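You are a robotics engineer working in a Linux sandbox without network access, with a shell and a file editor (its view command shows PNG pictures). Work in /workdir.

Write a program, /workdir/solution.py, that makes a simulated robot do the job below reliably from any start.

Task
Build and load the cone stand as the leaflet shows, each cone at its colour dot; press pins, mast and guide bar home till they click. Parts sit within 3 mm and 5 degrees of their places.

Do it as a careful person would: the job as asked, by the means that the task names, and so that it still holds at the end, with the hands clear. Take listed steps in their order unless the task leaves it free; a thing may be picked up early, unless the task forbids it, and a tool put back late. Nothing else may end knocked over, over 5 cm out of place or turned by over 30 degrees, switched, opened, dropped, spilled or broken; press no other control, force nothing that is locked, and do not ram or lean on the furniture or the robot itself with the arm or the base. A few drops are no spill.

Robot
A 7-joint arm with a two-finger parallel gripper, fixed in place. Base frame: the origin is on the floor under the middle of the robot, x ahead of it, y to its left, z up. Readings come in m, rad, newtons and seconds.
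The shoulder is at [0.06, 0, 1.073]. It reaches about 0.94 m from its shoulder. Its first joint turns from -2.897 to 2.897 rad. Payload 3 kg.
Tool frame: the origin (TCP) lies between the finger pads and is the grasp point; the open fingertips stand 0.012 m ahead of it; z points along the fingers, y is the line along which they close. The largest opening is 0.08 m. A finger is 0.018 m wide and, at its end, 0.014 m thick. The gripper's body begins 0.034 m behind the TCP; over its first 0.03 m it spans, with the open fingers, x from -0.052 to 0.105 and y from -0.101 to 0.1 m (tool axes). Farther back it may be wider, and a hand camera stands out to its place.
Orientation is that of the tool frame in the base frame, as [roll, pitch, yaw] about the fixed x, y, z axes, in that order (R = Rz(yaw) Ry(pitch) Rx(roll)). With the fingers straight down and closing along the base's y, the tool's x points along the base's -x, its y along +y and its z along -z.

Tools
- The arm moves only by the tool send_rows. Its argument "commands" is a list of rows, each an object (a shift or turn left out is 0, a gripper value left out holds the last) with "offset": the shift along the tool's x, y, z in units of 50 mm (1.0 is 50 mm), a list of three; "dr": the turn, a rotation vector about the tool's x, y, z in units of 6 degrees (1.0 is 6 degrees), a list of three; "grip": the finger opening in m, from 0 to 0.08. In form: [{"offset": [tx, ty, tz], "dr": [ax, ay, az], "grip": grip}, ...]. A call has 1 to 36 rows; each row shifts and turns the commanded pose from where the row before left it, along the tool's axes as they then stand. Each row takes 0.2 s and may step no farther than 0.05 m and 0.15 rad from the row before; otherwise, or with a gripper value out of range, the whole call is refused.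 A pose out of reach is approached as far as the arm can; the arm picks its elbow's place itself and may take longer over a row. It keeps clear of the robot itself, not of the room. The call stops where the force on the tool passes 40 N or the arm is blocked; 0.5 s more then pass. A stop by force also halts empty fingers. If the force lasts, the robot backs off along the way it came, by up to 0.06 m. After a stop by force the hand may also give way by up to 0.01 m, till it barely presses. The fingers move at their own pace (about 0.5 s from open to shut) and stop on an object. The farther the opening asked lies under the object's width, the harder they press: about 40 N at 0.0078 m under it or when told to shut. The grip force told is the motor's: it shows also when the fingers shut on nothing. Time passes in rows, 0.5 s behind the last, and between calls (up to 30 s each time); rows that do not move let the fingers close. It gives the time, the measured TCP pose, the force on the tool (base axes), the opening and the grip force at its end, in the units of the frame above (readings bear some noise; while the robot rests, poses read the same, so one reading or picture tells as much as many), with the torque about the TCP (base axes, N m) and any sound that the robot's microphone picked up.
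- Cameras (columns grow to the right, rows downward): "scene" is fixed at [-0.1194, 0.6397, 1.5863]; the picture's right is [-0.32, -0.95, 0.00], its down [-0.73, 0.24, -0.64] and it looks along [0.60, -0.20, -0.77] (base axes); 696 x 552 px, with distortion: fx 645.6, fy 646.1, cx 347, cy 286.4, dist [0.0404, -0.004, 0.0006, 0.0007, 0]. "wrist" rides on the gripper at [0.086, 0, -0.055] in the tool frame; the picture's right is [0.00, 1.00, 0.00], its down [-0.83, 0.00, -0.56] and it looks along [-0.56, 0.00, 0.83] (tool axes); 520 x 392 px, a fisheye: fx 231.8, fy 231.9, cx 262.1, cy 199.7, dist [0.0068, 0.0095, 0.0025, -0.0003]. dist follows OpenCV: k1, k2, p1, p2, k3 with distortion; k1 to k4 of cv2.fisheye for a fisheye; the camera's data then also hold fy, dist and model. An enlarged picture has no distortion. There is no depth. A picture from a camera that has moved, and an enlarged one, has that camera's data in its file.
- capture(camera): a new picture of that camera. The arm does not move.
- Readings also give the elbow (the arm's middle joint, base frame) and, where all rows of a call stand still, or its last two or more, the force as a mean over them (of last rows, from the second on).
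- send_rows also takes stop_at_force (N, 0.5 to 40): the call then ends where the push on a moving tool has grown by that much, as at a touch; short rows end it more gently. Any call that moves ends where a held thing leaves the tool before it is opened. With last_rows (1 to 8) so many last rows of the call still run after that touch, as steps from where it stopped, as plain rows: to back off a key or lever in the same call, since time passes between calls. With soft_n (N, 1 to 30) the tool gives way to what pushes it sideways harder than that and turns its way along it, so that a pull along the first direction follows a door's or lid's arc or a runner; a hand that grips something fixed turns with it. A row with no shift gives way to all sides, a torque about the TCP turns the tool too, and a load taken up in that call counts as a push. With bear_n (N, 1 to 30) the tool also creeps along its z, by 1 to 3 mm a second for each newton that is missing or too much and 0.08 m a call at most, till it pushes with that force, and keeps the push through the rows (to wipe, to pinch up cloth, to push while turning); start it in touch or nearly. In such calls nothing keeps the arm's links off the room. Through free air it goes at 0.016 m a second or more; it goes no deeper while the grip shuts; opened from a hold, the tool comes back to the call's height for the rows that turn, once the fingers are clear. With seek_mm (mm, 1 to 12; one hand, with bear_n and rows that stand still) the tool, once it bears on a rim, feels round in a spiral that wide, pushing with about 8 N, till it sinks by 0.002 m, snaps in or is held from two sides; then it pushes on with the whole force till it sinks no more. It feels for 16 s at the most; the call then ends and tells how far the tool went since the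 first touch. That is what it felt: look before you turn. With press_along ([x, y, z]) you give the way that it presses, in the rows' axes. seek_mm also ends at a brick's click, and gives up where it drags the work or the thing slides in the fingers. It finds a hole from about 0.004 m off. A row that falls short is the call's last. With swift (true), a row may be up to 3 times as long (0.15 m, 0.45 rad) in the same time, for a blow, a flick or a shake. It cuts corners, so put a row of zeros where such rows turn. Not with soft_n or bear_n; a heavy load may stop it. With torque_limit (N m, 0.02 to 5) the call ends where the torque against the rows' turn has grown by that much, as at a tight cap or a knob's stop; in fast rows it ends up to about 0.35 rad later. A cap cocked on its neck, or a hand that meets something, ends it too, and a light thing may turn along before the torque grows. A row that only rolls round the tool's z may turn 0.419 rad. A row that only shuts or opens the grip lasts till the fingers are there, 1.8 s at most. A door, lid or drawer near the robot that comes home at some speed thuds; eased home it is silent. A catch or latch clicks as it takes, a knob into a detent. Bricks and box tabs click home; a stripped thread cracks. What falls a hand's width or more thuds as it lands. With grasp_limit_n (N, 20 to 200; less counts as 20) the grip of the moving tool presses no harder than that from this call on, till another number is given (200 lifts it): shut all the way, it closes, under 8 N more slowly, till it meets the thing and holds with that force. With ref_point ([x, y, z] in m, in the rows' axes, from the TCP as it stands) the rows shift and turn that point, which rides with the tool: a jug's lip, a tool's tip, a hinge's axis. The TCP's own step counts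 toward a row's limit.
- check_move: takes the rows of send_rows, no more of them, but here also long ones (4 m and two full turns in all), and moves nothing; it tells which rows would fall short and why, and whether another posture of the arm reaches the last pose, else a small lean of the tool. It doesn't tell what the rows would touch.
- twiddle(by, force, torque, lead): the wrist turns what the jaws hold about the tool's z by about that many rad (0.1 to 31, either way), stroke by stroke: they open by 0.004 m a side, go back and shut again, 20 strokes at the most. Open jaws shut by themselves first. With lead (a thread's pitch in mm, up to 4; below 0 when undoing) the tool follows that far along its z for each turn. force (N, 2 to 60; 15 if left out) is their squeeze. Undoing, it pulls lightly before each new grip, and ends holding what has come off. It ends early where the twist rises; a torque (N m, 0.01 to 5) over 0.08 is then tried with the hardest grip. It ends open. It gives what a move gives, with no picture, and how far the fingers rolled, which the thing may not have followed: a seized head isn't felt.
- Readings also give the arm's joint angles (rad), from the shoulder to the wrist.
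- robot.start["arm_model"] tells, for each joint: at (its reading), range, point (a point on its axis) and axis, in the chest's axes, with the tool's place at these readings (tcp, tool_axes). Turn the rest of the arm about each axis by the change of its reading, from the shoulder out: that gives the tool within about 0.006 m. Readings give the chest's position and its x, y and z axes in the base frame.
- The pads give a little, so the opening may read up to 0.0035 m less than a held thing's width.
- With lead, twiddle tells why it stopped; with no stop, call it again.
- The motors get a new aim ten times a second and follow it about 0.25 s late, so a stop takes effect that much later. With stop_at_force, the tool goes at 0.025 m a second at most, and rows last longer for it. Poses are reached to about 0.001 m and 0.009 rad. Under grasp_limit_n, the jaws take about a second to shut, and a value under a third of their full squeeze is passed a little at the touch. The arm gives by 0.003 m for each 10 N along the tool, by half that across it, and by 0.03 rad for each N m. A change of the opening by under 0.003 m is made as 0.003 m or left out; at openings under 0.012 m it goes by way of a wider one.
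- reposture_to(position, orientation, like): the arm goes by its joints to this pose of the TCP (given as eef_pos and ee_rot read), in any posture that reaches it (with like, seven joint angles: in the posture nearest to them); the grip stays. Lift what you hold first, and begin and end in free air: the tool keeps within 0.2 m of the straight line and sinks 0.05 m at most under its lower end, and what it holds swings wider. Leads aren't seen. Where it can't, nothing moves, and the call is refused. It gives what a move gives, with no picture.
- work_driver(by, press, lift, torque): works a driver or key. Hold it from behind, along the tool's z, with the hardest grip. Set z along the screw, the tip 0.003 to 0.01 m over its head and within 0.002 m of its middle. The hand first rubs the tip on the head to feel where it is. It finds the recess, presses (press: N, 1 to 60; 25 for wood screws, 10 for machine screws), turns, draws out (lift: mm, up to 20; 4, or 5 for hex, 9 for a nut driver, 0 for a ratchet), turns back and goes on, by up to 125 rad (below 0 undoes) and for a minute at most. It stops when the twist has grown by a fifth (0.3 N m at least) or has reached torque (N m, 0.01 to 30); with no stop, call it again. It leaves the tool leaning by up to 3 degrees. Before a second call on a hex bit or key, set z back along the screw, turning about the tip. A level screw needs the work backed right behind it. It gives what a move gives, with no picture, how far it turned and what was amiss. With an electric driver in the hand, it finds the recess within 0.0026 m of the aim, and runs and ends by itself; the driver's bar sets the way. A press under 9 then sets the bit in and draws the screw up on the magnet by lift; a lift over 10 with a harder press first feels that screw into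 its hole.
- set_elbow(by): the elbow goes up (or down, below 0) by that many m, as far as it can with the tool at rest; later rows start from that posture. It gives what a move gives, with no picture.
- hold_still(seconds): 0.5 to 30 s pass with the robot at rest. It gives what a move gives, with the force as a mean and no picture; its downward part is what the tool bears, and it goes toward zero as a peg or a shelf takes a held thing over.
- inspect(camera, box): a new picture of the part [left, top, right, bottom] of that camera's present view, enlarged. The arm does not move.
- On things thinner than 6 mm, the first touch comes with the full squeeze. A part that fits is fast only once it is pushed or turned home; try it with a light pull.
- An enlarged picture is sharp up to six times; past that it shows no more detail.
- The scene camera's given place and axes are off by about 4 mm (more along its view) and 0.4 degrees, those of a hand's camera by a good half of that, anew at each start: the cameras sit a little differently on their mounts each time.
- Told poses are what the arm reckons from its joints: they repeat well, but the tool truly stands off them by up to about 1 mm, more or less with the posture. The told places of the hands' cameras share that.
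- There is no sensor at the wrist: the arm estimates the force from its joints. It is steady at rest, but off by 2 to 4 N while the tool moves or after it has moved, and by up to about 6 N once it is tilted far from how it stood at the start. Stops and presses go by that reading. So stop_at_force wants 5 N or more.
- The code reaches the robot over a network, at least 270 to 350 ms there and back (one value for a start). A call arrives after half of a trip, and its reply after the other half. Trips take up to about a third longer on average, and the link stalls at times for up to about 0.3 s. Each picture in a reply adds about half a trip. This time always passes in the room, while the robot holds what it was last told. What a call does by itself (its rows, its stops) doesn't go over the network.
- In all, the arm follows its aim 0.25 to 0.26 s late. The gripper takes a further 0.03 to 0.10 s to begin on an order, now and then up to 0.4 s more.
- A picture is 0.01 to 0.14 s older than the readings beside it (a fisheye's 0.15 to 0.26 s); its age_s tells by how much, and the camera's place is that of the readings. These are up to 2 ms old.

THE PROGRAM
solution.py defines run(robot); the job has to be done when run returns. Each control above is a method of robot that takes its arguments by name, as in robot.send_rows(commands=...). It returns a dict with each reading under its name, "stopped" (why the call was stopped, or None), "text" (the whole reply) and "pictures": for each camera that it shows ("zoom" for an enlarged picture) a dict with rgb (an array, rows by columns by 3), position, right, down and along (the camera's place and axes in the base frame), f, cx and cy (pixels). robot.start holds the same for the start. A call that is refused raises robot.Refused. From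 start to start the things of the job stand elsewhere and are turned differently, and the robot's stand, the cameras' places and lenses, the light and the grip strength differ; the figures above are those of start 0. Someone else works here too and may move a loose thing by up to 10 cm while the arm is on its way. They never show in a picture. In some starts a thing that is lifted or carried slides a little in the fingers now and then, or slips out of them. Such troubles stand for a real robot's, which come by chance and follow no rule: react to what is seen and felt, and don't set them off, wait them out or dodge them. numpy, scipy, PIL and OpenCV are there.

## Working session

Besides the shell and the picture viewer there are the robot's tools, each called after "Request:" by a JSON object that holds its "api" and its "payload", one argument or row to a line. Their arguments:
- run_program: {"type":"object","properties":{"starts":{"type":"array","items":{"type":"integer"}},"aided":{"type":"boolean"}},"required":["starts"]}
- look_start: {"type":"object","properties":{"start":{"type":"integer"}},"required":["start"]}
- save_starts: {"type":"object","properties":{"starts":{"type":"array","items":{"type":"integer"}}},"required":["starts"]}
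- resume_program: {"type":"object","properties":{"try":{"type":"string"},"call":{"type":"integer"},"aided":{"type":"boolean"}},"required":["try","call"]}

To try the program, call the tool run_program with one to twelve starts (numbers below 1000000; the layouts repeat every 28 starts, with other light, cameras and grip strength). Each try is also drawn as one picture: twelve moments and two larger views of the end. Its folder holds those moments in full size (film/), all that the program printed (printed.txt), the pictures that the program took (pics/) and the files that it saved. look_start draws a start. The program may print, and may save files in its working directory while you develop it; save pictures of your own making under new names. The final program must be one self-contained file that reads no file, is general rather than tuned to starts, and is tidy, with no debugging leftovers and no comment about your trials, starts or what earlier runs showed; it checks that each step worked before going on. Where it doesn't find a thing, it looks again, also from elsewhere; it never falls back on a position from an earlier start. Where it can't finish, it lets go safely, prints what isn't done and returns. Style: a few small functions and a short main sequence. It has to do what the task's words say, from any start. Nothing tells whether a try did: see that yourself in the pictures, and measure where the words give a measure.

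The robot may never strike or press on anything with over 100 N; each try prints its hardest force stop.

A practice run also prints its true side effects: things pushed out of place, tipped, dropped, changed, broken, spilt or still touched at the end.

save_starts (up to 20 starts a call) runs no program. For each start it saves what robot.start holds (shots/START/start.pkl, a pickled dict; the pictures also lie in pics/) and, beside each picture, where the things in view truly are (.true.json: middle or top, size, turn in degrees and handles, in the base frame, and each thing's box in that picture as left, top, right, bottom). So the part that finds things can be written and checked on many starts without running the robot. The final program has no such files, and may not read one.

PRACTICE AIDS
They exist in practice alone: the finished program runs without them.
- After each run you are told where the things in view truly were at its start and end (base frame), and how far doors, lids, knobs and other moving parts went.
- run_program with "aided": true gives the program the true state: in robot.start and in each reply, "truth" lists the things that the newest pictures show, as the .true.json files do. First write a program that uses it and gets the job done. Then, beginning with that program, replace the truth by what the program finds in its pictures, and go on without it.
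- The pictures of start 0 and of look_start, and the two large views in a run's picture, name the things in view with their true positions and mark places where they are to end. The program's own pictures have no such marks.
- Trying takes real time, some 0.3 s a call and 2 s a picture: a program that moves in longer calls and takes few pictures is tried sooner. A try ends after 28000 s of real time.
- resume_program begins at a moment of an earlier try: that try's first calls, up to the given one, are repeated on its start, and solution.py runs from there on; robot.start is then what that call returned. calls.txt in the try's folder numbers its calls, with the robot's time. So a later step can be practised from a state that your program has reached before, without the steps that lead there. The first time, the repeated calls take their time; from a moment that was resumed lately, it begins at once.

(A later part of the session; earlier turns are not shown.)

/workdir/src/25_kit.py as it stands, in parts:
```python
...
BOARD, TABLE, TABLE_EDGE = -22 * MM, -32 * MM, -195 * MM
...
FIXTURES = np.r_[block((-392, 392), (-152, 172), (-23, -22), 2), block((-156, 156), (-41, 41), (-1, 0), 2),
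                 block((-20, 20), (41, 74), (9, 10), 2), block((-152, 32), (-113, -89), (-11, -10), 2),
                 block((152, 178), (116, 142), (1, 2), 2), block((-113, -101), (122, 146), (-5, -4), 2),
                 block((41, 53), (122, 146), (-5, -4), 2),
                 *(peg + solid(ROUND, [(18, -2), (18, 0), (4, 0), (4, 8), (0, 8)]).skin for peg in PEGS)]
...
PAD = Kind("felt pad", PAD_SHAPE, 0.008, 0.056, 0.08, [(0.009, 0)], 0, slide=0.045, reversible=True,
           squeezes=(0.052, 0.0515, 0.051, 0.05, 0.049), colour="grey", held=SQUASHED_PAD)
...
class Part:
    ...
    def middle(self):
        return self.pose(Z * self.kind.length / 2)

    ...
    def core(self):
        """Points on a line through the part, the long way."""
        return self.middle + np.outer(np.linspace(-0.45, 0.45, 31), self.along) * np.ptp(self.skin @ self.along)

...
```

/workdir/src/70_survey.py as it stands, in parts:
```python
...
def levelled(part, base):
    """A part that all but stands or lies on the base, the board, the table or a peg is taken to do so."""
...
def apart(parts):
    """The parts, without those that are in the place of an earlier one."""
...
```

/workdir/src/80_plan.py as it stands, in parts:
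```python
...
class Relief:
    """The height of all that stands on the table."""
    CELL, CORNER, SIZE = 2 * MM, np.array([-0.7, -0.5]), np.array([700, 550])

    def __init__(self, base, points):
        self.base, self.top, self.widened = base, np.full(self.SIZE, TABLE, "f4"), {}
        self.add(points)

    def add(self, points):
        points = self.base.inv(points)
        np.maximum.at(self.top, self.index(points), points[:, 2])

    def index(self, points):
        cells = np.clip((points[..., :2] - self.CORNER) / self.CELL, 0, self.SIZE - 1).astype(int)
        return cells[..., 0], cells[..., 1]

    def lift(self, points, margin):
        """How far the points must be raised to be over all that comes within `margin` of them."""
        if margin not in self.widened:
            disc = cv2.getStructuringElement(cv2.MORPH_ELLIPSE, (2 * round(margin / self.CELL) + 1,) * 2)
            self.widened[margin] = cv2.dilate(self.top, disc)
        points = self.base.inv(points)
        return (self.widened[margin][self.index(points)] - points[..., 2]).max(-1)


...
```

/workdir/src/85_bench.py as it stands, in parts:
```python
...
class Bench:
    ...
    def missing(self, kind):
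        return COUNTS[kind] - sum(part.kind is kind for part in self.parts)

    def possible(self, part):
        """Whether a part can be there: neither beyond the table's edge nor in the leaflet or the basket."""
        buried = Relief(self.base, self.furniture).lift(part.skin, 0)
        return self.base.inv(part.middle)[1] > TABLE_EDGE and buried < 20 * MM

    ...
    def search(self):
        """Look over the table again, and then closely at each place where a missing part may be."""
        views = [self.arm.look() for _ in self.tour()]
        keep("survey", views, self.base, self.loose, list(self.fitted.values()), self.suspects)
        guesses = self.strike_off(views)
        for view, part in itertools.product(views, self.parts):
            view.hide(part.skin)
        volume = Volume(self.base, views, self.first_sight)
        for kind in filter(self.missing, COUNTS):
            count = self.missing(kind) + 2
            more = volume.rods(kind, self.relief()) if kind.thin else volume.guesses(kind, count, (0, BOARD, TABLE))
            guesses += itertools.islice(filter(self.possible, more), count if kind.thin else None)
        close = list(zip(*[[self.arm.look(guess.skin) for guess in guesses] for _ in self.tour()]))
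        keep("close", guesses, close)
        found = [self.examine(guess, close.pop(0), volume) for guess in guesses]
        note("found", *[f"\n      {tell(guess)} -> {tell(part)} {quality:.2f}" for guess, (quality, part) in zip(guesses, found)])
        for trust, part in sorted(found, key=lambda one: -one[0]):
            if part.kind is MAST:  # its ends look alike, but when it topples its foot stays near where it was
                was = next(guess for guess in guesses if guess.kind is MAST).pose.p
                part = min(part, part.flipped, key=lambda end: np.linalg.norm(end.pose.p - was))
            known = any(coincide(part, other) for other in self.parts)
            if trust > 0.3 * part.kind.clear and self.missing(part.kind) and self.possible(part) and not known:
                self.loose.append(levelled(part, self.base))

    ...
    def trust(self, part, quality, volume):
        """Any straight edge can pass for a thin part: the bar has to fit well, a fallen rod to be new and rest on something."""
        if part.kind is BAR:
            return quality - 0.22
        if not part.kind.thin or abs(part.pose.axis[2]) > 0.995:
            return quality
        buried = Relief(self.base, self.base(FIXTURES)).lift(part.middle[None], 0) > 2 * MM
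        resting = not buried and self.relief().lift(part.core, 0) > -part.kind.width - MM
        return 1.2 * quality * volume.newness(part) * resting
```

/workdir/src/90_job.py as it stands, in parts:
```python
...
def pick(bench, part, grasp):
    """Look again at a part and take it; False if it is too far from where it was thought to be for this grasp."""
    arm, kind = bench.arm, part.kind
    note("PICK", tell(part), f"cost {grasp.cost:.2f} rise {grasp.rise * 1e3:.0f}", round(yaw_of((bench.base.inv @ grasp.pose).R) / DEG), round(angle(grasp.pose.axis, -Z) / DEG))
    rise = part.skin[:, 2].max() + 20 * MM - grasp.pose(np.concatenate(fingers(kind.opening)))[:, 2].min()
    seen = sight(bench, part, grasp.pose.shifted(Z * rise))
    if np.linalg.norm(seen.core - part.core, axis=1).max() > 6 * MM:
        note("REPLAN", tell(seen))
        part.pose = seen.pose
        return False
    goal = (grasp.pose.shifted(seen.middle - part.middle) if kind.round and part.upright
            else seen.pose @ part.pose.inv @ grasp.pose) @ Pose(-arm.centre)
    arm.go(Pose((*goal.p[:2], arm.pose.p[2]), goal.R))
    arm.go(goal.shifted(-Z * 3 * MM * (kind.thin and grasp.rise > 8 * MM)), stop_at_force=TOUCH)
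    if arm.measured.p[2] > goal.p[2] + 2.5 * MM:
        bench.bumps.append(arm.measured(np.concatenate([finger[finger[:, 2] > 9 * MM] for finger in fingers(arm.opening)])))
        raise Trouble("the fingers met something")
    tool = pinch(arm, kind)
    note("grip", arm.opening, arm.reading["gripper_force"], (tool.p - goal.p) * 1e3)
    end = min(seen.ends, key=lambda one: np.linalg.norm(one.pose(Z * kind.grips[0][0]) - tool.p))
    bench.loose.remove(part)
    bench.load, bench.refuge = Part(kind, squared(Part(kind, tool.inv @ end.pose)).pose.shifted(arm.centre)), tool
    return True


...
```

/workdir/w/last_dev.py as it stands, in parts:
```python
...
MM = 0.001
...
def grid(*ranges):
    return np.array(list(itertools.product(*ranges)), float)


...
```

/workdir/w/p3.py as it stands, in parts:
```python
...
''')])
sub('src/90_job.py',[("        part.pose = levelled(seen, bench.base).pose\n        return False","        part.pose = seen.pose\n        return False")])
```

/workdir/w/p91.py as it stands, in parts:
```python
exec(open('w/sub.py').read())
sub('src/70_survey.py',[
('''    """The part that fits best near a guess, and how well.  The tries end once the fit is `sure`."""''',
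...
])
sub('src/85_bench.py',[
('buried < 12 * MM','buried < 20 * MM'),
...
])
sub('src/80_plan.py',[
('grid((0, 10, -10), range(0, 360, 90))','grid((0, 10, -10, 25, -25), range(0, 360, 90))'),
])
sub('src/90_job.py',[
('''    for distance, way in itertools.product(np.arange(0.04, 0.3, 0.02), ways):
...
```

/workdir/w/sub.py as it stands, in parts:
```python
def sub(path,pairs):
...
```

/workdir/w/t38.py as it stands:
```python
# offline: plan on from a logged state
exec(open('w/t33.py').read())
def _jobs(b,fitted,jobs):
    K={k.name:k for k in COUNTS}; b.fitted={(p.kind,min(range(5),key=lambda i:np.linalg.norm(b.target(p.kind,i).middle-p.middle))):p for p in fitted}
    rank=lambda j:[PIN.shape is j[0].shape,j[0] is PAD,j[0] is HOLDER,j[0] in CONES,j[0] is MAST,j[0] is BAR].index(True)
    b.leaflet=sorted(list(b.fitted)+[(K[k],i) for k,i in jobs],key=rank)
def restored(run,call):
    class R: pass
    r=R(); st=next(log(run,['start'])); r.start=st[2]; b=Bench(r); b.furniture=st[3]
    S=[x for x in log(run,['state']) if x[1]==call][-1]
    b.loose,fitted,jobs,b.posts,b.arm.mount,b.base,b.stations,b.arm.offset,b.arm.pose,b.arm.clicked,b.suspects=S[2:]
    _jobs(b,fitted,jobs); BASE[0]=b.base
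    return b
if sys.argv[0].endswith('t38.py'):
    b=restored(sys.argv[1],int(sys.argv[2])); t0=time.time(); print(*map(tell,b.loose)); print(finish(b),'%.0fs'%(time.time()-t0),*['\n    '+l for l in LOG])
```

```bash
cd /workdir && cat src/10_head* src/20_shapes* src/25_kit*
```

```text
"""Build and load the overlock cone stand: pins, felt pads, holders, cones, mast, guide bar.

Parts are found with the wrist camera by fitting their outlines, measured again in the hand,
set down by feel and checked by sight.  Lengths are in metres and angles in radians.
"""
import itertools
from collections import namedtuple
from contextlib import suppress
from dataclasses import dataclass

import cv2
import numpy as np
from scipy import ndimage
from scipy.optimize import least_squares
from scipy.spatial import cKDTree
from scipy.spatial.transform import Rotation

MM = 0.001
DEG = np.pi / 180
X, Y, Z = np.eye(3)


class Trouble(Exception):
    """A step did not work."""


# ---------------------------------------------------------------- geometry

def unit(v):
    return v / np.maximum(np.linalg.norm(v, axis=-1, keepdims=True), 1e-12)


def turn(vector):
    return cv2.Rodrigues(np.asarray(vector, float))[0]


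def angle(a, b):
    return np.arccos(np.clip(unit(a) @ unit(b), -1, 1))


def swing(a, b):
    """The shortest rotation that takes direction a to direction b."""
    return turn(unit(np.cross(a, b)) * angle(a, b))


def heading(axis):
    """Axes with this z and a level y."""
    return turn(Z * np.arctan2(axis[1], axis[0])) @ turn(Y * angle(axis, Z))


def grid(*ranges):
    return np.array(list(itertools.product(*ranges)), float)


class Pose:
    """A place p and axes R; pose @ pose chains them and pose(points) maps points."""

    def __init__(self, p, R=np.eye(3)):
        self.p, self.R = np.array(p, float), np.array(R, float)

    def __matmul__(self, other):
        return Pose(self(other.p), self.R @ other.R)

    def __call__(self, points):
        return np.asarray(points) @ self.R.T + self.p

    @property
    def inv(self):
        return Pose(-self.p @ self.R, self.R.T)

    @property
    def axis(self):
        return self.R[:, 2]

    def shifted(self, by):
        return Pose(self.p + by, self.R)

    def nudged(self, step):
        """Shifted by step[:3] and turned by step[3:], in its own axes."""
        return self @ Pose(step[:3], turn(step[3:]))


# ---------------------------------------------------------------- shapes

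Shape = namedtuple("Shape", "skin bulk at along face_a face_b convex sharp")
ROUND = np.array([(np.cos(a), np.sin(a)) for a in np.arange(48) * 7.5 * DEG])


def oblong(width, depth, chamfer=0):
    x, y = width / 2, depth / 2
    half = np.array([(x, y - chamfer), (x - chamfer, y), (chamfer - x, y), (-x, y - chamfer)])
    return np.r_[half, -half][::1 if chamfer else 2]


def dotted(start, end, pitch):
    count = max(int(np.ceil(np.linalg.norm(end - start, axis=-1).max() / pitch)), 1)
    return np.linspace(start, end, 2 * count + 1)[1::2]


def solid(section, profile, pose=Pose((0, 0, 0)), pitch=2 * MM):
    """Points on the skin and the edges of a cross-section swept along a profile of (scale, height) in mm.

    The profile runs up the outside.  Its first and last entries only tell how the faces go on.
    """
    rings = np.array([np.c_[section * s, np.full(len(section), z)] for s, z in profile]) * MM
    after = np.roll(rings, -1, 1)
    faces = unit(np.cross(after[:-1] - rings[1:], after[1:] - rings[:-1]))
    found = []

    def add(start, end, a, b, convex):
        found.extend((at, unit(end - start), a, b, convex, a @ b < 0.8) for at in dotted(start, end, pitch))

    for i, j in itertools.product(range(1, len(rings) - 1), range(len(section))):
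        below, above = faces[i - 1, j], faces[i, j]
        add(rings[i, j], after[i, j], below, above, (rings[i + 1, j] - rings[i, j]) @ below < 0)
        if i < len(rings) - 2 and profile[i + 1][1] > profile[i][1]:
            add(rings[i, j], rings[i + 1, j], faces[i, j - 1], above, True)
    loops = dotted(rings, after, pitch).swapaxes(0, 1)
    skin = np.concatenate([dotted(a, b, pitch).reshape(-1, 3) for a, b in zip(loops, loops[1:])])
    skin = skin[np.unique(np.round(2 * skin / pitch), axis=0, return_index=True)[1]]
    at, along, a, b, convex, sharp = map(np.array, zip(*found))
    return Shape(pose(skin), [], pose(at), along @ pose.R.T, a @ pose.R.T, b @ pose.R.T, convex, sharp)


def joined(*solids, bulk=()):
    """One shape of several.  `bulk` lists boxes inside it, as ranges in mm, that hide the edges behind them."""
    return Shape(*map(np.concatenate, zip(*solids)))._replace(bulk=[np.transpose(box) * MM for box in bulk])


def edges_of(shape, chosen):
    return Shape(shape.skin, shape.bulk, *(column[chosen] for column in shape[2:]))


def block(x, y, z, pitch=4):
    """Points on the faces of a box that spans the given ranges in mm."""
    points = grid(*(np.linspace(a, b, int(np.ceil((b - a) / pitch)) + 1) for a, b in (x, y, z)))
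    return points[(points == points.min(0)).any(1) | (points == points.max(0)).any(1)] * MM


# ---------------------------------------------------------------- the kit

# The base's frame has its origin in the middle of its top, x along the row of holes and y toward the mast.
# A part's own frame has its origin under its foot and z along its axis.
BOARD, TABLE, TABLE_EDGE = -22 * MM, -32 * MM, -195 * MM
HOLES = grid([-117, -39, 39, 117], [0], [0]) * MM
DOTS = HOLES - 34.5 * MM * Y
SOCKET = np.array([0, 58, 0]) * MM
RACK = grid([-135, -85, -35, 15], [-101], [-21.5]) * MM
PEGS = grid([235, 327], [39, 129], [-15]) * MM
STAND = np.array([165, 129, -22]) * MM
FIXTURES = np.r_[block((-392, 392), (-152, 172), (-23, -22), 2), block((-156, 156), (-41, 41), (-1, 0), 2),
                 block((-20, 20), (41, 74), (9, 10), 2), block((-152, 32), (-113, -89), (-11, -10), 2),
                 block((152, 178), (116, 142), (1, 2), 2), block((-113, -101), (122, 146), (-5, -4), 2),
                 block((41, 53), (122, 146), (-5, -4), 2),
                 *(peg + solid(ROUND, [(18, -2), (18, 0), (4, 0), (4, 8), (0, 8)]).skin for peg in PEGS)]

PIN_SHAPE = solid(ROUND, [(0, 0), (3, 0), (4, 1.5), (4, 82.5), (2.4, 85), (0, 85)])
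PIN_ENDS = (solid(ROUND, [(0, 0), (3, 0), (4, 1.5), (4, 4), (4, 5)], pitch=MM),
            solid(ROUND, [(4, 80), (4, 81), (4, 82.5), (2.4, 85), (0, 85)], pitch=MM))
PAD_SHAPE, SQUASHED_PAD = (solid(ROUND * (1, squash), [(4.5, 1), (5.5, 0), (28, 0), (28, 8), (5.5, 8), (4.5, 7)])
                           for squash in (1, 0.94))
HOLDER_SHAPE = joined(solid(ROUND, [(4.4, 1), (4.4, 0), (18, 0), (18, 6), (12.5, 40), (12.4, 40.5)]),
                      solid(ROUND, [(10.5, 39), (10.5, 40), (4.4, 40), (4.4, 39)]))
CONE_SHAPE = solid(ROUND, [(0, 0), (26.3, 0), (26.3, 6), (27.6, 16.8), (21.3, 91), (12.2, 101.5), (11.5, 110),
                           (8.4, 110), (8.4, 100)])
MAST_SHAPE = solid(oblong(12, 8, 1), [(0, 0), (0.8, 0), (1, 1), (1, 209), (0.8, 210), (0, 210)])
BAR_SHAPE = joined(solid(oblong(12, 9, 1.8), [(0, -130), (1, -130), (1, 130), (0, 130)],
                         Pose(Z * 20.8 * MM, np.c_[Y, Z, X]), 4 * MM),
                   solid(oblong(19.3, 15.4), [(0, 0), (1, 0), (1, 16.2), (0, 16.2)], pitch=MM),
                   *(solid(ROUND[::4], ROUND[np.arange(0, 56, 4) % 48] * 0.9 + (5, 0),
                           Pose(hole + Z * 30.2 * MM, np.c_[Z, X, Y])) for hole in HOLES),
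                   bulk=[((-129, 129), (-5, 5), (17.3, 24.3)), ((-9.3, 9.3), (-7.3, 7.3), (0.4, 16))])

# Colours: log red over green, log blue over green and log brightness, each against the board's wood, and tolerances.
COLOURS = {"table": ((-0.21, 0.08, -0.2), (0.09, 0.12, 0.7)), "green": ((-1.0, -0.3, -1.2), (0.55, 0.3, 0.9)),
           "white": ((-0.11, 0.19, 0.2), (0.08, 0.09, 0.22)), "grey": ((-0.11, 0.25, -0.3), (0.08, 0.08, 0.25)),
           "black": ((-0.03, 0.12, -1.8), (0.22, 0.22, 0.9)),
           "purple": ((0.65, 0.8, -0.85), (0.35, 0.38, 0.8)), "yellow": ((0.12, -0.95, -0.6), (0.2, 0.5, 0.8)),
           "teal": ((-0.87, 0.17, -0.75), (0.42, 0.2, 0.8)), "red": ((1.0, 0.14, -1.1), (0.45, 0.22, 0.8))}


@dataclass(eq=False)
class Kind:
    name: str
    shape: Shape
    length: float  # twice the height of its middle
    width: float
    opening: float  # of the fingers, to take it
    grips: list  # where it can be held, the best first: how far over its foot, and from how many degrees round its axis
    seat: float  # how far over the base its foot ends
    entry: float = 70 * MM  # how far over the base its foot first meets what it goes onto or into
    slide: float = 0  # how far it may be left to slide down by itself
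    sunk: float = 0  # how much of it is hidden where it stands
    squeezes: tuple = ()  # if it is soft, the openings that may hold it, to be tried in turn
    rolls: tuple = (0,)  # how far it lets the closing fingers rock it, in degrees
    topples: float = 90  # by how many degrees, when it falls over
    round: bool = True
    thin: bool = False
    clicks: bool = False
    reversible: bool = False
    colour: str = None
    clear: float = 0.6  # how well its outline fits a close picture
    sure: float = 0.48  # a fit in pictures from farther off that leaves no doubt
    held: Shape = None  # its shape in the fingers, if they squash it

    @property
    def spins(self):
        """The turns round its axis that leave it as it was."""
        count = 24 if self.round else 2
        return [Pose((0, 0, 0), turn(Z * 2 * np.pi * i / count)) for i in range(count)]

    @property
    def long_way(self):
        return np.eye(3)[np.ptp(self.shape.skin, axis=0).argmax()]


ROCKING = (0, 10, -10, 20, -20)
PIN = Kind("pin", PIN_SHAPE, 0.085, 0.008, 0.024, [(0.075, 0), (0.045, 0), (0.012, 0)], -0.015, entry=0, sunk=0.018,
           thin=True, clicks=True, clear=0.7, sure=0.56)
PAD = Kind("felt pad", PAD_SHAPE, 0.008, 0.056, 0.08, [(0.009, 0)], 0, slide=0.045, reversible=True,
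           squeezes=(0.052, 0.0515, 0.051, 0.05, 0.049), colour="grey", held=SQUASHED_PAD)
HOLDER = Kind("holder", HOLDER_SHAPE, 0.04, 0.033, 0.057, [(0.028, 0), (0.012, 0)], 0.008, slide=0.035, rolls=ROCKING,
              colour="black")
CONES = [Kind(colour + " cone", CONE_SHAPE, 0.11, 0.046, 0.07, [(0.083, 0), (0.055, 0)], 0.008, slide=0.003,
              colour=colour) for colour in ("purple", "yellow", "teal", "red")]
MAST = Kind("mast", MAST_SHAPE, 0.21, 0.012, 0.03, grid((0.198, 0.15, 0.11, 0.06, 0.012), (0, 90)), -0.016,
            entry=0.01, sunk=0.036, round=False, thin=True, clicks=True, clear=0.48, sure=0.38)
BAR = Kind("guide bar", BAR_SHAPE, 0.0416, 0.015, 0.039, [(0.021, 0), (-0.001, 90), (0.003, 90)], 0.178, entry=0.194,
           rolls=ROCKING, topples=100, round=False, thin=True, clicks=True, colour="white", clear=0.42, sure=0.5)


@dataclass(eq=False)
class Part:
    kind: Kind
    pose: Pose

    @property
    def middle(self):
        return self.pose(Z * self.kind.length / 2)

    @property
    def upright(self):
        return self.pose.axis[2] > 0.95

    @property
    def planted(self):
        return self.upright and self.kind.sunk > 0

    @property
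    def lying(self):
        return abs(self.pose.axis[2]) < 0.7

    @property
    def flipped(self):
        return Part(self.kind, self.pose @ Pose(Z * self.kind.length, turn(X * np.pi)))

    @property
    def ends(self):
        """The part and, if either end may go first, the part turned over."""
        return [self, self.flipped][:1 + self.kind.reversible]

    @property
    def skin(self):
        return self.pose(self.kind.shape.skin)

    @property
    def along(self):
        return self.pose.R @ self.kind.long_way

    @property
    def core(self):
        """Points on a line through the part, the long way."""
        return self.middle + np.outer(np.linspace(-0.45, 0.45, 31), self.along) * np.ptp(self.skin @ self.along)

    def moved(self, shift, spin):
        """The part shifted, and turned about its middle."""
        return Part(self.kind, Pose(self.middle + shift, turn(spin)) @ Pose(-self.middle) @ self.pose)

    def sits_at(self, target):
        """Only a cone has play to the side, so for the others a miss that way is mostly the camera's."""
        miss = (self.middle - target.middle) * (1 if self.kind in CONES else (0.5, 0.5, 1))
        return self.kind is target.kind and np.linalg.norm(miss) < 2.6 * MM and any(
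            angle(end.pose.axis, target.pose.axis) < 4 * DEG for end in self.ends)
```

```bash
cd /workdir && cat src/70_survey* src/40_fit*; cat w/t108.py; cat w/t107.py
```

```text
# ---------------------------------------------------------------- finding things on the table

def tints(view, base):
    """A picture's colours in the terms of COLOURS."""
    logs = np.log(view.blurred(0.7) + 8)
    board = view.pixels(base(grid(np.arange(-0.38, 0.38, 0.01), np.arange(-0.14, 0.16, 0.01), [BOARD])))
    logs -= np.median(sample(logs, board[None])[0, view.shows(board)], axis=0)
    return logs @ np.array([[1, -1, 0], [0, -1, 1], [1 / 3, 1 / 3, 1 / 3]], "f4").T


def novelty(now, before):
    """How surely each pixel has changed between the tints of two pictures from one place."""
    around = np.ones((3, 3))
    change = np.maximum(np.maximum(now - cv2.dilate(before, around), cv2.erode(before, around) - now), 0)
    return cv2.GaussianBlur(np.minimum(np.linalg.norm(change * np.float32([12, 12, 6]), axis=-1), 1), (0, 0), 0.8)


def streaks(tint):
    """How clearly and which way a picture is streaked at each pixel: a vector at twice the angle of the slope."""
    y, x = np.gradient(tint[..., 2])
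    across, diagonal, total = (cv2.GaussianBlur(one, (0, 0), 1.5) for one in (x * x - y * y, 2 * x * y, x * x + y * y))
    return np.dstack([across, diagonal]) / (total[..., None] + 0.05 ** 2)


class Volume:
    """The space over the table, and how each cell of it looks in pictures from several sides."""
    CELL, CORNER, SIZE = 5 * MM, np.array([-0.56, -0.24, TABLE]), (240, 130, 28)

    def __init__(self, base, views, before=()):
        self.base, self.views, self.tints = base, views, [tints(view, base) for view in views]
        self.changes = [novelty(now, then) for now, then in zip(self.tints, before)]
        self.cells = self.CORNER + self.CELL * np.moveaxis(np.indices(self.SIZE), 0, -1)
        points = base(self.cells.reshape(self.SIZE[0], -1, 3))
        self.pixels = [view.pixels(points).astype("f4") for view in views]
        self.weights = np.float32([view.shows(pixels) * 0.3 / np.linalg.norm(points - view.pose.p, axis=-1)
                                   for view, pixels in zip(views, self.pixels)]).reshape(-1, *self.SIZE)

    def votes(self, images):
        return np.reshape([sample(*pair) for pair in zip(images, self.pixels)], self.weights.shape) * (self.weights > 0)

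    def poll(self, images, doubt=0.3):
        return (self.votes(images) * self.weights).sum(0) / (doubt + self.weights.sum(0))

    def likeness(self, colour):
        middle, tolerance = np.float32(COLOURS[colour])
        return [np.exp(-0.7 * np.square(np.square((tint - middle) / tolerance)).sum(-1)) for tint in self.tints]

    def search(self, like, inside, outside, rests, least):
        """Poses, best first, that put the points `inside` on high values of `like` and those `outside` on low ones."""
        like = np.pad(np.moveaxis(like, 2, 0), ((0, 0), (60, 60), (60, 60)), "edge")

        def mean_at(points):
            index = np.round((points - Z * TABLE) / self.CELL).astype(int) + (60, 60, 0)
            return sum(like[np.clip(k, 0, len(like) - 1), i:i + self.SIZE[0], j:j + self.SIZE[1]]
                       for i, j, k in index) / len(index)

        worth = np.array([mean_at(rest(inside)) - mean_at(rest(outside)) for rest in rests])
        best = worth.max(0)
        peaks = np.argwhere((best == ndimage.maximum_filter(best, 9)) & (best > least))
        return [self.base @ rests[worth[:, i, j].argmax()].shifted(self.cells[i, j, 0] * (1, 1, 0))
                for i, j in sorted(peaks, key=lambda peak: -best[tuple(peak)])]

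    def guesses(self, kind, count, levels=(BOARD, TABLE)):
        """Where parts of a kind seem to stand or lie, going by their colour."""
        like, yaws = self.poll(self.likeness(kind.colour)), [turn(Z * a * DEG) for a in range(0, 360, 10)]
        if kind is BAR:
            along, top = np.arange(-0.125, 0.126, 0.01), [0.025]
            inside = grid(along, [0], top)
            outside = np.r_[grid(along, (-0.015, 0.015), top), grid([-0.14, 0.14] * 8, [0], top)]
            ways = [[Pose(Z * z, turn(Z * a * DEG)) for z in levels for a in range(0, 180, 4)]]
            like, count = like * (np.abs(self.cells[..., :2]) > (0.17, 0.055)).any(-1), 1
        else:
            some = np.random.default_rng(0).choice(len(kind.shape.at), 80)
            at, outward = kind.shape.at[some], unit(kind.shape.face_a + kind.shape.face_b)[some]
            inside, outside = at - 3 * MM * outward, at + 10 * MM * outward
            lying = [Pose(Z * (z + kind.width / 2), R @ turn(X * np.pi / 2)) @ Pose(-Z * kind.length / 2)
                     for z in levels for R in yaws]
            ways = [[Pose(Z * z) for z in levels], lying][:1 if kind is PAD else 2]
        return [Part(kind, pose) for rests in ways for pose in self.search(like, inside, outside, rests, 0.12)[:count]]

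    def newness(self, part):
        """How much the pictures have changed where they show a part."""
        return np.mean([sample(change, view.pixels(part.skin[None, ::5])) for change, view in zip(self.changes, self.views)])

    def best_line(self, images, length, relief):
        """The middle and way of the line that runs along most streaks, of those that lie or lean on the relief."""
        def worth(lines):
            total, witnesses = 0, 3
            for view, image in zip(self.views, images):
                pixels = view.pixels(lines)
                x, y = np.moveaxis(unit(np.diff(pixels, axis=1)), -1, 0)
                seen = sample(image, (pixels[:, 1:] + pixels[:, :-1]) / 2)
                total += seen[..., 0] * (y * y - x * x) - seen[..., 1] * 2 * x * y
                witnesses += view.shows(pixels[:, 1:])
            sunk = TABLE - self.base.inv(lines)[..., 2].min(1)
            afloat = -np.minimum(relief.lift(lines[:, :7], 8 * MM), relief.lift(lines[:, 6:], 8 * MM)) - 25 * MM
            return np.sqrt(np.maximum(total, 0) / witnesses).mean(1) - 4 * np.maximum([sunk, afloat], 0).sum(0)

        random = np.random.default_rng(0)
        odds = self.poll([np.linalg.norm(image, axis=-1) for image in images], 1).astype(float).ravel() ** 4 + 1e-12
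        middles = self.base(random.choice(self.cells.reshape(-1, 3), 10000, p=odds / odds.sum()))
        ways = unit(random.normal(size=middles.shape) * (1, 1, 0.5))
        for scale in np.geomspace(10, 1, 30) * MM:
            across, along, sway = random.normal(size=(3, 2, *ways.shape)) * scale
            middles = np.concatenate([middles, *(middles + across / 2 + ways * along[..., :1] * 2)])
            ways = np.concatenate([ways, *unit(ways + sway * 2 / length)])
            order = np.argsort(-worth(middles[:, None] + ways[:, None] * np.linspace(-0.5, 0.5, 13)[:, None] * length))
            best = order[np.sort(np.unique(np.round(middles[order] / 0.012), axis=0, return_index=True)[1])[:500]]
            middles, ways = middles[best], ways[best]
        return middles[0], ways[0]

    def rods(self, kind, relief):
        """Where thin parts of a kind seem to lie, best first, going by the streaks that are new and not yet accounted for."""
        images = [streaks(tint) * (change * (view.hidden == 0))[..., None]
                  for tint, change, view in zip(self.tints, self.changes, self.views)]
        for _ in range(8):
            middle, way = self.best_line(images, np.ptp(kind.shape.skin @ kind.long_way), relief)
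            rod = Part(kind, Pose(middle, heading(way)) @ Pose(Z * kind.length / 2, heading(kind.long_way)).inv)
            for view, image in zip(self.views, images):
                cv2.polylines(image, [view.pixels(rod.core).astype("i4")], False, 0, 10)
            yield rod

    def cones_by_dots(self):
        """The kinds of cone in the order of the coloured dots."""
        white = np.array(COLOURS["white"][0])
        seen = np.median([sample(tint, view.pixels(self.base(DOTS))[None])[0] for view, tint in zip(self.views, self.tints)], 0)
        return max(itertools.permutations(CONES), key=lambda order: (
            unit((seen - white)[:, :2]) * unit(([COLOURS[kind.colour][0] for kind in order] - white)[:, :2])).sum())

    def furniture(self):
        """Points on top of the leaflet and the basket, which are found by how they cover the table."""
        x, y = np.moveaxis(self.cells[..., 0, :2], -1, 0)
        covered = (1 - self.votes(self.likeness("table")).max(0)[..., 0]) * ((np.abs(x) > 0.395) | (y > 0.175)) * (y > 0)
        basket = covered * (self.poll(self.likeness("green"))[..., :16].max(2) > 0.4) > 0.5
        basket = ndimage.binary_opening(ndimage.binary_closing(basket, iterations=3), np.ones((12, 12)))
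        tops = self.cells[basket, 0][:, None] + block((-4, 4), (-4, 4), (99, 100), 2)
        rests = [Pose(Z * TABLE, turn(Z * a * DEG)) for a in range(-30, 31, 2)]
        along = np.arange(-0.2, 0.21, 0.01)
        leaflet = self.search((covered * ~basket * (np.abs(x) < 0.4))[..., None], grid(along, (0.008, 0.03), [0]),
                              np.r_[grid(along, [-0.008], [0]), grid((-0.22, 0.22), (0.01, 0.02, 0.03, 0.04), [0])],
                              rests, 0.25)
        sheet = block((-215, 215), (0, 305), (0, 1), 1.5) @ turn(X * 60 * DEG).T
        return np.concatenate([self.base(tops.reshape(-1, 3)), *(pose(sheet) for pose in leaflet[:1])])


def jolted(part, random):
    """Another pose in which a part would look much the same."""
    kind, size = part.kind, np.linalg.norm(part.skin - part.middle, axis=1).max()
    sway, slide = {HOLDER: (0.8, 6), BAR: (0.01, 18)}.get(kind, (9 * MM / size, 6))
    if not kind.round:
        eyelets = random.choice([-1, 0, 0, 0, 0, 1]) * (kind is BAR)
        part = part.moved(part.along * eyelets * (HOLES[1] - HOLES[0])[0], part.along * random.uniform(0, 2 * np.pi))
    elif random.random() < 0.5:
        part = part.flipped
    return part.moved((random.normal(size=3) * 3 + part.along * random.normal() * slide) * MM, random.normal(size=3) * sway)


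def on_faces(mast):
    """The fallen mast on its narrow and on its broad face."""
    level = Pose(mast.pose.p, heading(mast.pose.axis))
    return [Part(MAST, level.nudged(np.r_[0, 0, 0, Z * roll * DEG])) for roll in (0, 90)]


def recognise(guess, views, sure):
    """The part that fits best near a guess, and how well.  The tries end once the fit is `sure`."""
    random, bar = np.random.default_rng(0), guess.kind is BAR
    best = refit(guess, views, (4, 4), (1 if bar else 5, 6), 0.4 * MM)
    for number in range(150 if bar and best[1] > 0.15 else 30):
        if best[1] >= sure:
            break
        other = jolted((guess, best[0], best[0])[number % 3], random)
        best = likelier([best, refit(other, views, (4, 4), (2, 2) if bar else (10, 10), 0.4 * MM)], views)
    if guess.kind is MAST and not best[0].upright:
        best = likelier([refit(part, views, (2, 2), (1, 1), 0.4 * MM, 4) for part in on_faces(best[0])], views)
    return best


def convincing(part, quality):
    return quality > (0.1 if part.kind is BAR else 0.13)


def find(homes, guesses, views, ground):
    """The parts that fit the wide pictures well near their homes or the guesses, best first."""
    found = [refit(home, views, (1.5, 0.3), (0.5, 1), 0.4 * MM) for home in homes]
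    for guess in guesses:
        if not any(quality > 0.2 + 0.1 * (part.kind is HOLDER) and same_place(part, guess) for part, quality in found):
            found.append(recognise(guess, views, 0))
            if guess.kind is HOLDER and found[-1][1] > 0.1:
                found.append(recognise(found[-1][0], views, 0.33))
    return apart(levelled(part, ground.base) for part, quality in sorted(found, key=lambda one: -one[1])
                 if convincing(part, quality) and ground.lift(part.skin, 2 * MM) > -6 * MM)


def levelled(part, base):
    """A part that all but stands or lies on the base, the board, the table or a peg is taken to do so."""
    part = max(part.ends, key=lambda end: end.pose.axis[2])
    kind, axis = part.kind, part.pose.axis
    R = heading(axis) if kind.round else part.pose.R
    if kind is MAST and part.lying:
        R = max((one.pose.R for one in on_faces(part)), key=lambda other: abs(other[:, 0] @ R[:, 0]))
    rest = axis * (1, 1, 0) if kind.sunk else Z
    if angle(axis, rest) < 4 * DEG:
        R = swing(axis, rest) @ R
    part = Part(kind, Pose(part.middle, R) @ Pose(-Z * kind.length / 2))
    gaps = np.array([0, BOARD, TABLE, *PEGS[:kind is PAD, 2]]) - base.inv(part.skin)[:, 2].min()
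    gap = min(gaps, key=abs)
    return Part(kind, part.pose.shifted(Z * gap)) if abs(gap) < 4 * MM and (part.lying or not kind.sunk) else part


def same_place(a, b):
    return a.kind is b.kind and np.linalg.norm(a.middle - b.middle) < 0.03


def coincide(a, b):
    """Whether two finds may be one thing.  A stretch of a long thin part can pass for a shorter one."""
    return same_place(a, b) or a.kind.thin and b.kind.thin and np.median(cKDTree(b.core).query(a.core)[0]) < 8 * MM


def apart(parts):
    """The parts, without those that are in the place of an earlier one."""
    kept = []
    for part in parts:
        if not any(same_place(part, other) for other in kept):
            kept.append(part)
    return kept


# ---------------------------------------------------------------- fitting outlines to pictures

STEPS = np.arange(-12, 13)
CHANCE = 0.15  # how well an outline fits where there is no such thing


def outline(shape, pose, view):
    """The edge points that a camera sees, and their outward normals across the line of sight."""
    sight = pose.inv(view.pose.p) - shape.at
    a, b = (shape.face_a * sight).sum(1) > 0, (shape.face_b * sight).sum(1) > 0
    keep = np.flatnonzero(((a != b) & shape.convex) | (a & b & shape.sharp))
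    for box in shape.bulk:
        walls = (box[:, None] - shape.at[keep]) / sight[keep]
        keep = keep[np.maximum(walls.min(0).max(1), 0) > walls.max(0).min(1)]
    keep = keep[view.shows(view.pixels(pose(shape.at[keep])))]
    normal = unit(np.cross(shape.along[keep], sight[keep]))
    normal *= np.where(((shape.face_a[keep] + shape.face_b[keep]) * normal).sum(1) < 0, -1, 1)[:, None]
    return pose(shape.at[keep]), normal @ pose.R.T


def edge_strength(view, points, normals, step):
    """Edges met across each outline point: their offsets (in steps) and strengths (0 to 1)."""
    at = view.pixels(points)
    across = view.pixels(points + normals * step) - at
    image = view.blurred(0.6 * np.median(np.linalg.norm(across, axis=1)))
    line = at[:, None] + across[:, None] * np.arange(STEPS[0] - 2, STEPS[-1] + 3)[:, None]
    aside = across[:, None, ::-1] * (1.5, -1.5)
    left, right = sample(image, line + aside), sample(image, line - aside)
    seen = (left + right + sample(image, line)) / 3
    level = np.sqrt(np.median(seen.mean(2), axis=1)[:, None] / 128 + 0.1)
    change = np.linalg.norm(seen[:, 2:] - seen[:, :-2], axis=2) / level
    slant = np.linalg.norm(left - right, axis=2)[:, 1:-1] / level
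    before, here, after = change[:, :-2], change[:, 1:-1], change[:, 2:]
    offset = STEPS + np.clip((after - before) / (2 * np.maximum(2 * here - before - after, 1e-6)), -0.5, 0.5)
    clear = np.maximum(here - slant[:, 1:-1], 0) ** 2
    return offset, clear / (clear + 12 ** 2) * (here >= before) * (here > after)


def best_step(slopes, offsets, strengths, so_far, wide):
    """The step of the pose that brings most outline points onto edges, and how well each then lies on one."""
    table = np.pad(np.minimum(ndimage.gaussian_filter1d(strengths, 1, axis=1, mode="constant"), 0.4), ((0, 0), (1, 1)))

    def best(tries):
        index = np.clip(np.round(tries @ slopes.T) - STEPS[0] + 1, 0, len(STEPS) + 1).astype(int)
        return tries[(table[np.arange(len(table)), index].mean(1) - 0.002 * ((so_far + tries) ** 2).sum(1)).argmax()]

    def near(width):
        return strengths * np.exp(-0.5 * ((offsets - (slopes @ step)[:, None]) / width) ** 2)

    step, random = np.zeros(6), np.random.default_rng(0)
    for scale in np.array([1, 0.5, 0.25])[:3 * wide] * min(1, 9 / np.abs(slopes).sum(1).mean()):
        step = best(np.r_[[step], step + random.normal(size=(400, 6)) * scale])
    for way in np.linalg.eigh(slopes.T @ slopes)[1].T[::-1]:
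        step = best(step + np.linspace(-8, 8, 17)[:, None] * way / max(np.abs(slopes @ way).max(), 5))
    for width in (2, 1.5, 1.5, 1, 1, 1):
        pull = near(width)
        weight = pull.sum(1) / (pull.sum(1) + 0.3) / (4 * width ** 2)
        aim = (pull * offsets).sum(1) / (pull.sum(1) + 1e-9)
        step = np.linalg.solve((slopes.T * weight) @ slopes + np.eye(6), slopes.T @ (weight * aim) - so_far)
    return step, near(2).max(1)


def descend(shape, guess, views, frame, spread, finest):
    """Step from coarse edges to fine ones; the pose reached, and the share of the outline that lies on an edge."""
    local, total = frame.inv @ guess, np.zeros(6)
    sway = np.linalg.norm(np.cross(local(shape.at)[::7, None], np.diag(spread[3:])), axis=2).max()
    pitch = max(np.linalg.norm(spread[:3]) + sway, 4 * finest) / 6
    for stage, pitch in enumerate([pitch, *np.geomspace(pitch, finest, 2 + int(np.log2(max(pitch / finest, 1))))]):
        now, found = frame.nudged(total * spread), []
        for view in views:
            at, normal = outline(shape, now @ local, view)
            if len(at):
                slopes = np.c_[normal @ now.R, np.cross(at - now.p, normal) @ now.R] * spread / pitch
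                found.append((slopes, *edge_strength(view, at, normal, pitch)))
        if sum(len(one[0]) for one in found) < 20:
            return guess, 0.0
        step, on_edge = best_step(*map(np.concatenate, zip(*found)), total, stage < 2)
        total = total + step
    return frame.nudged(total * spread) @ local, float(on_edge.sum() / (len(on_edge) + 30))


def fit(shape, guess, views, frame, shifts, turns, finest=0.15 * MM, tries=0):
    """The pose that lays the outline on the pictures' edges, and how well it does.

    The guess may be off by about `shifts` (mm) along and `turns` (degrees) round the axes of `frame`.
    Further tries set out from near the guess and from near the best pose so far.
    """
    spread, random = np.r_[np.multiply(shifts, MM), np.multiply(turns, DEG)], np.random.default_rng(0)
    best = descend(shape, guess, views, frame, spread, finest)
    for number in range(tries):
        start = frame.nudged(random.normal(size=6) * spread * 0.7 * (number > 0)) @ frame.inv @ (guess, best[0])[number % 2]
        best = fittest([best, descend(shape, start, views, frame, 0.4 * spread, finest)])
    return best


def refit(part, views, shifts, turns, finest=0.15 * MM, tries=0):
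    """The part where the pictures show it, and how well it fits.  It may be off across and up, in lean and in yaw."""
    kind, shape = part.kind, part.kind.shape
    frame = Pose(part.middle, turn(Z * np.arctan2(part.along[1], part.along[0])))
    if part.planted:
        frame.p, shape = part.pose(Z * kind.sunk / 2), edges_of(shape, shape.at[:, 2] > kind.sunk)
    turns = (turns[0] * (4 if kind is BAR else 1), turns[0], 0 if kind.round and part.upright else turns[1])
    pose, quality = fit(shape, part.pose, views, frame, (shifts[0], *shifts), turns, finest, tries)
    return Part(kind, pose), quality


def fittest(fits):
    return max(fits, key=lambda one: one[1])


def shown(part, views):
    """How much of a part's outline is in sight.  A pose must not win by hiding much of it."""
    return 1 + sum(len(outline(part.kind.shape, part.pose, view)[0]) for view in views)


def likelier(fits, views):
    """The best of some fits of one part.  A long thin one fits as well when slid out of the pictures, so that counts."""
    sizes = np.array([shown(part, views) if part.kind.thin else 1 for part, _ in fits])
    return fits[np.argmax([quality - CHANCE for _, quality in fits] * np.minimum(1.1 * sizes / sizes.max(), 1))]


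def end_for_end(part, views):
    """A pin has to go in by its blunt end, and only the outlines of its ends tell which that is."""
    def quality(pin):
        return sum(fit(end, pin.pose, views, pin.pose, (0.4, 0.4, 1), (0, 0, 0), 0.1 * MM, 3)[1] for end in PIN_ENDS)

    return part.flipped if part.kind is PIN and quality(part.flipped) > quality(part) + 0.03 else part


import sys; sys.argv=sys.argv[:1]
exec(open('w/t38.py').read())
run='059_start287'
for call in (271,328,376,472,568,631):
    b=restored(run,call); p=[x for x in b.loose if x.kind is PIN][0]
    print(call,tell(p),'z %.1f'%(b.base.inv(p.middle)[2]*1e3),'reach',bool(within_reach(b,p,[])),'alone',bool(within_reach(b,p,b.loose)),[tell(x) for x in b.loose if x.kind is HOLDER])
    rel=b.relief(without=[p]); along=unit(p.along*(1,1,0)); inner=p.core[3:-3]
    for name,way in (('+x',b.base.R[:,0]),('-x',-b.base.R[:,0]),('+a',along),('-a',-along)):
        s=''
        for d in np.arange(0.04,0.3,0.02):
            m=Part(PIN,p.pose.shifted(way*d))
            clear=rel.lift(np.concatenate(dotted(inner,inner+way*d,3*MM)),0)<0
            level=abs(rel.lift(m.middle[None],0)-rel.lift(p.middle[None],0))<2*MM
            st=plan_push(b.arm.joints,rel,p,way*d) if clear and level else None
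            s+='C' if not clear else 'L' if not level else 'P' if not st else '*' if within_reach(b,m,[p]) else '.'
            if s[-1] in 'CLP*': break
        print('    ',name,s)
import sys; sys.argv=sys.argv[:1]
exec(open('w/t38.py').read())
run='059_start287'
S=[x for x in log(run,['survey'])]
b=restored(run,678); first=[tints(v,b.base) for v in S[0][2]]
print(*map(tell,b.loose))
for s in [s for s in S if s[1]>640][:3]:
    views=s[2]
    for view, part in itertools.product(views, b.parts): view.hide(part.skin)
    vol=Volume(b.base,views,first)
    print(s[1],[(tell(r),b.possible(r)) for r in vol.rods(PIN,b.relief())])
ims=[]
for v,t,c in zip(views,vol.tints,vol.changes):
    m=np.linalg.norm(streaks(t),axis=-1)*c*(v.hidden==0)
    ims.append(np.uint8(v.rgb[...,::-1]*0.4+np.dstack([0*m,m,m])*150))
mont(ims,'w/a.png',3,0.9)
```

```bash
cd /workdir && cat w/sub.py build.sh && cat > w/t109.py <<'EOF'
import sys; sys.argv=sys.argv[:1]
exec(open('w/t38.py').read())
b=restored('059_start287',271)
rel=Relief(b.base,b.base(FIXTURES))
pts=grid(np.arange(-0.38,0.38,0.001),np.arange(-0.14,0.16,0.001),[0])
top=rel.top[rel.index(pts)]
print('holes share',(top<BOARD-2*MM).mean())
for m in (2*MM,):
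    rel.lift(b.base(pts[:1]),m); print('margin',m,(rel.widened[m][rel.index(pts)]<BOARD-2*MM).mean())
on=(np.abs(pts[:,0])<0.15)&(np.abs(pts[:,1])<0.038); print('base holes',(top[on]<-2*MM).mean())
EOF
python3 w/t109.py
```

```text
def sub(path,pairs):
    s=open(path).read()
    for a,b in pairs:
        if isinstance(a,tuple):
            i=s.index(a[0]); j=s.index(a[1],i) if a[1] else len(s); s=s[:i]+b+s[j:]
        else:
            assert a in s,(path,a); s=s.replace(a,b)
    open(path,'w').write(s)
#!/bin/sh
cd /workdir; cat src/[0-9]*.py "$@" > solution.py
holes share 0.11363000524567232
margin 0.002 1.7485574401119076e-05
base holes 0.1463157894736842
```

```bash
cd /workdir && cp -r src old/src_059 && cat > w/e1.py <<'EOF'
exec(open('w/sub.py').read())
sub('src/80_plan.py',[("2 * MM, np.array([-0.7, -0.5]), np.array([700, 550])","2 * MM, np.array([-700.5, -500.5]) * MM, np.array([700, 550])")])
sub('src/85_bench.py',[
("""            known = any(coincide(part, other) for other in self.parts)
            if trust > 0.3 * part.kind.clear and self.missing(part.kind) and self.possible(part) and not known:
""","""            known = any(coincide(part, other, trust > 0.8 * part.kind.clear) for other in self.parts)
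            believed = trust > part.kind.clear * (0.3 if part.kind.thin else 0.52)
            if believed and self.missing(part.kind) and self.possible(part) and not known:
"""),
("""        buried = Relief(self.base, self.base(FIXTURES)).lift(part.middle[None], 0) > 2 * MM
""","""        buried = np.mean(Relief(self.base, self.base(FIXTURES)).lift(part.core[:, None], 0) > 2 * MM) > 0.6
"""),
])
sub('src/70_survey.py',[
(("def same_place(a, b):","def apart("),'''def same_place(a, b, within=0.03):
    return a.kind is b.kind and np.linalg.norm(a.middle - b.middle) < within


def coincide(a, b, sure):
    """Whether two finds may be one thing.  Pads can lie on each other; a stretch of a long thin part can pass for a pin."""
    if a.kind.thin and b.kind.thin:
        return same_place(a, b) or np.median(cKDTree(b.core).query(a.core)[0]) < 8 * MM
    return same_place(a, b, 0.012 if sure and a.kind is PAD else 0.03)


''')])
sub('src/90_job.py',[("        part.pose = seen.pose\n        return False","        part.pose = levelled(seen, bench.base).pose\n        return False")])
EOF
python3 w/e1.py && ./build.sh w/dbg.py && python3 w/t109.py && time python3 w/t108.py; grep -n "coincide" -r src w/*.py | head
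```

```text
holes share 0.0
margin 0.002 0.0
base holes 0.0
271 pin(-37,-60,-4|70^43) z -4.5 reach False alone False ['hold(152,-96,-2|0^0)', 'hold(212,-129,-2|0^0)', 'hold(70,-99,-2|0^0)', 'hold(270,-55,-2|0^0)']
     +x ...*
     -x .*
     +a C
     -a C
328 pin(-30,-66,-18|90^29) z -18.0 reach False alone False ['hold(152,-96,-2|0^0)', 'hold(212,-129,-2|0^0)', 'hold(70,-99,-2|0^0)', 'hold(270,-55,-2|0^0)']
     +x ....C
     -x ......P
     +a C
     -a C
376 pin(-65,-65,-18|90^30) z -18.0 reach False alone False ['hold(152,-96,-2|0^0)', 'hold(212,-129,-2|0^0)', 'hold(70,-99,-2|0^0)', 'hold(270,-55,-2|0^0)']
     +x ......P
     -x P
     +a C
     -a C
472 pin(-60,-65,-18|90^31) z -18.0 reach False alone False ['hold(152,-96,-2|0^0)', 'hold(212,-129,-2|0^0)', 'hold(330,-88,-2|0^0)', 'hold(202,-47,-2|0^0)']
     +x .....*
     -x P
     +a C
     -a C
568 pin(51,-77,-18|90^10) z -18.0 reach False alone False ['hold(152,-96,-2|0^0)', 'hold(212,-129,-2|0^0)', 'hold(330,-88,-2|0^0)', 'hold(202,-47,-2|0^0)']
     +x ...C
     -x ........*
     +a P
     -a C
631 pin(36,-88,-18|91^-22) z -18.3 reach False alone False ['hold(152,-96,-2|0^0)', 'hold(212,-129,-2|0^0)', 'hold(330,-88,-2|0^0)', 'hold(202,-47,-2|0^0)']
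     +x ..C
     -x C
     +a .P
     -a ...C
src/85_bench.py:146:            known = any(coincide(part, other, trust > 0.8 * part.kind.clear) for other in self.parts)
src/70_survey.py:214:def coincide(a, b, sure):
w/e1.py:4:("""            known = any(coincide(part, other) for other in self.parts)
w/e1.py:6:""","""            known = any(coincide(part, other, trust > 0.8 * part.kind.clear) for other in self.parts)
w/e1.py:19:def coincide(a, b, sure):
w/p81.py:20:("""def apart(parts):""","""def coincide(a, b):
w/p81.py:56:            known = any(coincide(part, other) for other in self.parts)
real	0m30.956s
user	0m50.164s
sys	0m0.476s
```

```bash
cd /workdir && time python3 w/t33.py 28 29 30 31 33 36 37 40 41 2>&1 | tail -40 | cut -c1-220
```

```text
28 18 [] ok 11s 
    felt(328,128,-11|0^132)->felt(117,0,4|0^-0) c1.6 yaw72 tilt20 up1 | yaw165 tilt20 up31 
    guid(-29,135,-1|0^-0)->guid(240,-90,-1|0^-0) c0.9 yaw180 tilt0 up0 | yaw0 tilt0 up0
29 18 [] ok 12s 
    felt(328,128,-11|0^109)->felt(39,0,4|0^0) c1.7 yaw49 tilt10 up0 | yaw165 tilt10 up31 
    felt(236,129,-11|0^-145)->felt(117,0,4|0^0) c1.8 yaw140 tilt10 up0 | yaw165 tilt10 up31 
    guid(-18,157,-1|0^5)->guid(240,-90,-1|0^0) c2.4 yaw5 tilt10 up0 | yaw-0 tilt0 up0 
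    red(-355,161,33|0^-171)->red(117,0,63|0^0) c5.2 yaw112 tilt45 up0 | yaw180 tilt45 up0
30 18 [] ok 11s 
    guid(-29,135,-1|0^-0)->guid(210,-90,-1|0^-0) c0.2 yaw180 tilt0 up0 | yaw0 tilt0 up0
31 18 ['hold(285,-159,-7|21^-91)'] ok 11s 
    guid(-29,136,-1|0^-0)->guid(240,-90,-1|0^-0) c0.2 yaw180 tilt0 up0 | yaw0 tilt0 up0
33 18 [] FAIL guide bar it is not in sight and within reach 26s 
    mast(166,128,83|0^-176)->mast(180,-90,-16|90^0) c5.7 yaw179 tilt60 up0 | yaw180 tilt30 up11 
    mast(180,-90,-16|90^0)->mast(-0,58,89|0^0) c4.7 yaw-0 tilt45 up11 | yaw180 tilt45 up0
36 18 ['hold(431,-115,-16|99^-11)'] ok 9s 
    hold(431,-115,-16|99^-11)->hold(117,0,28|0^0) c5.1 yaw-11 tilt49 up3 | yaw165 tilt50 up0 
    guid(-29,134,-1|0^0)->guid(-0,58,199|0^-0) c2.5 yaw177 tilt22 up1 | yaw-180 tilt20 up0
37 18 ['hold(434,-101,-16|98^-4)'] ok 11s 
    hold(434,-101,-16|98^-4)->hold(117,-0,28|0^180) c5.0 yaw-4 tilt53 up2 | yaw165 tilt45 up0 
    guid(-28,135,-1|0^-0)->guid(210,-90,-1|0^-0) c0.6 yaw180 tilt0 up0 | yaw0 tilt0 up0
40 18 [] ok 11s 
    felt(235,129,-11|0^-111)->felt(39,0,4|0^0) c1.7 yaw129 tilt10 up0 | yaw165 tilt10 up31 
    felt(328,129,-11|0^160)->felt(117,0,4|0^0) c1.6 yaw70 tilt20 up1 | yaw165 tilt20 up31 
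    guid(-8,153,-1|0^13)->guid(240,-90,-1|0^0) c2.3 yaw13 tilt10 up0 | yaw-0 tilt0 up0
41 18 ['hold(405,69,-7|23^-2)'] ok 10s 
    felt(235,129,-11|0^-166)->felt(117,0,4|0^0) c1.5 yaw134 tilt10 up0 | yaw165 tilt10 up31 
    hold(405,69,-7|23^-2)->hold(117,0,28|0^-0) c1.5 yaw41 tilt16 up0 | yaw165 tilt20 up4 
    guid(-29,135,-1|0^-0)->guid(240,-90,-1|0^0) c2.2 yaw180 tilt10 up0 | yaw-0 tilt0 up0
real	1m54.175s
user	2m45.267s
sys	0m2.941s
```

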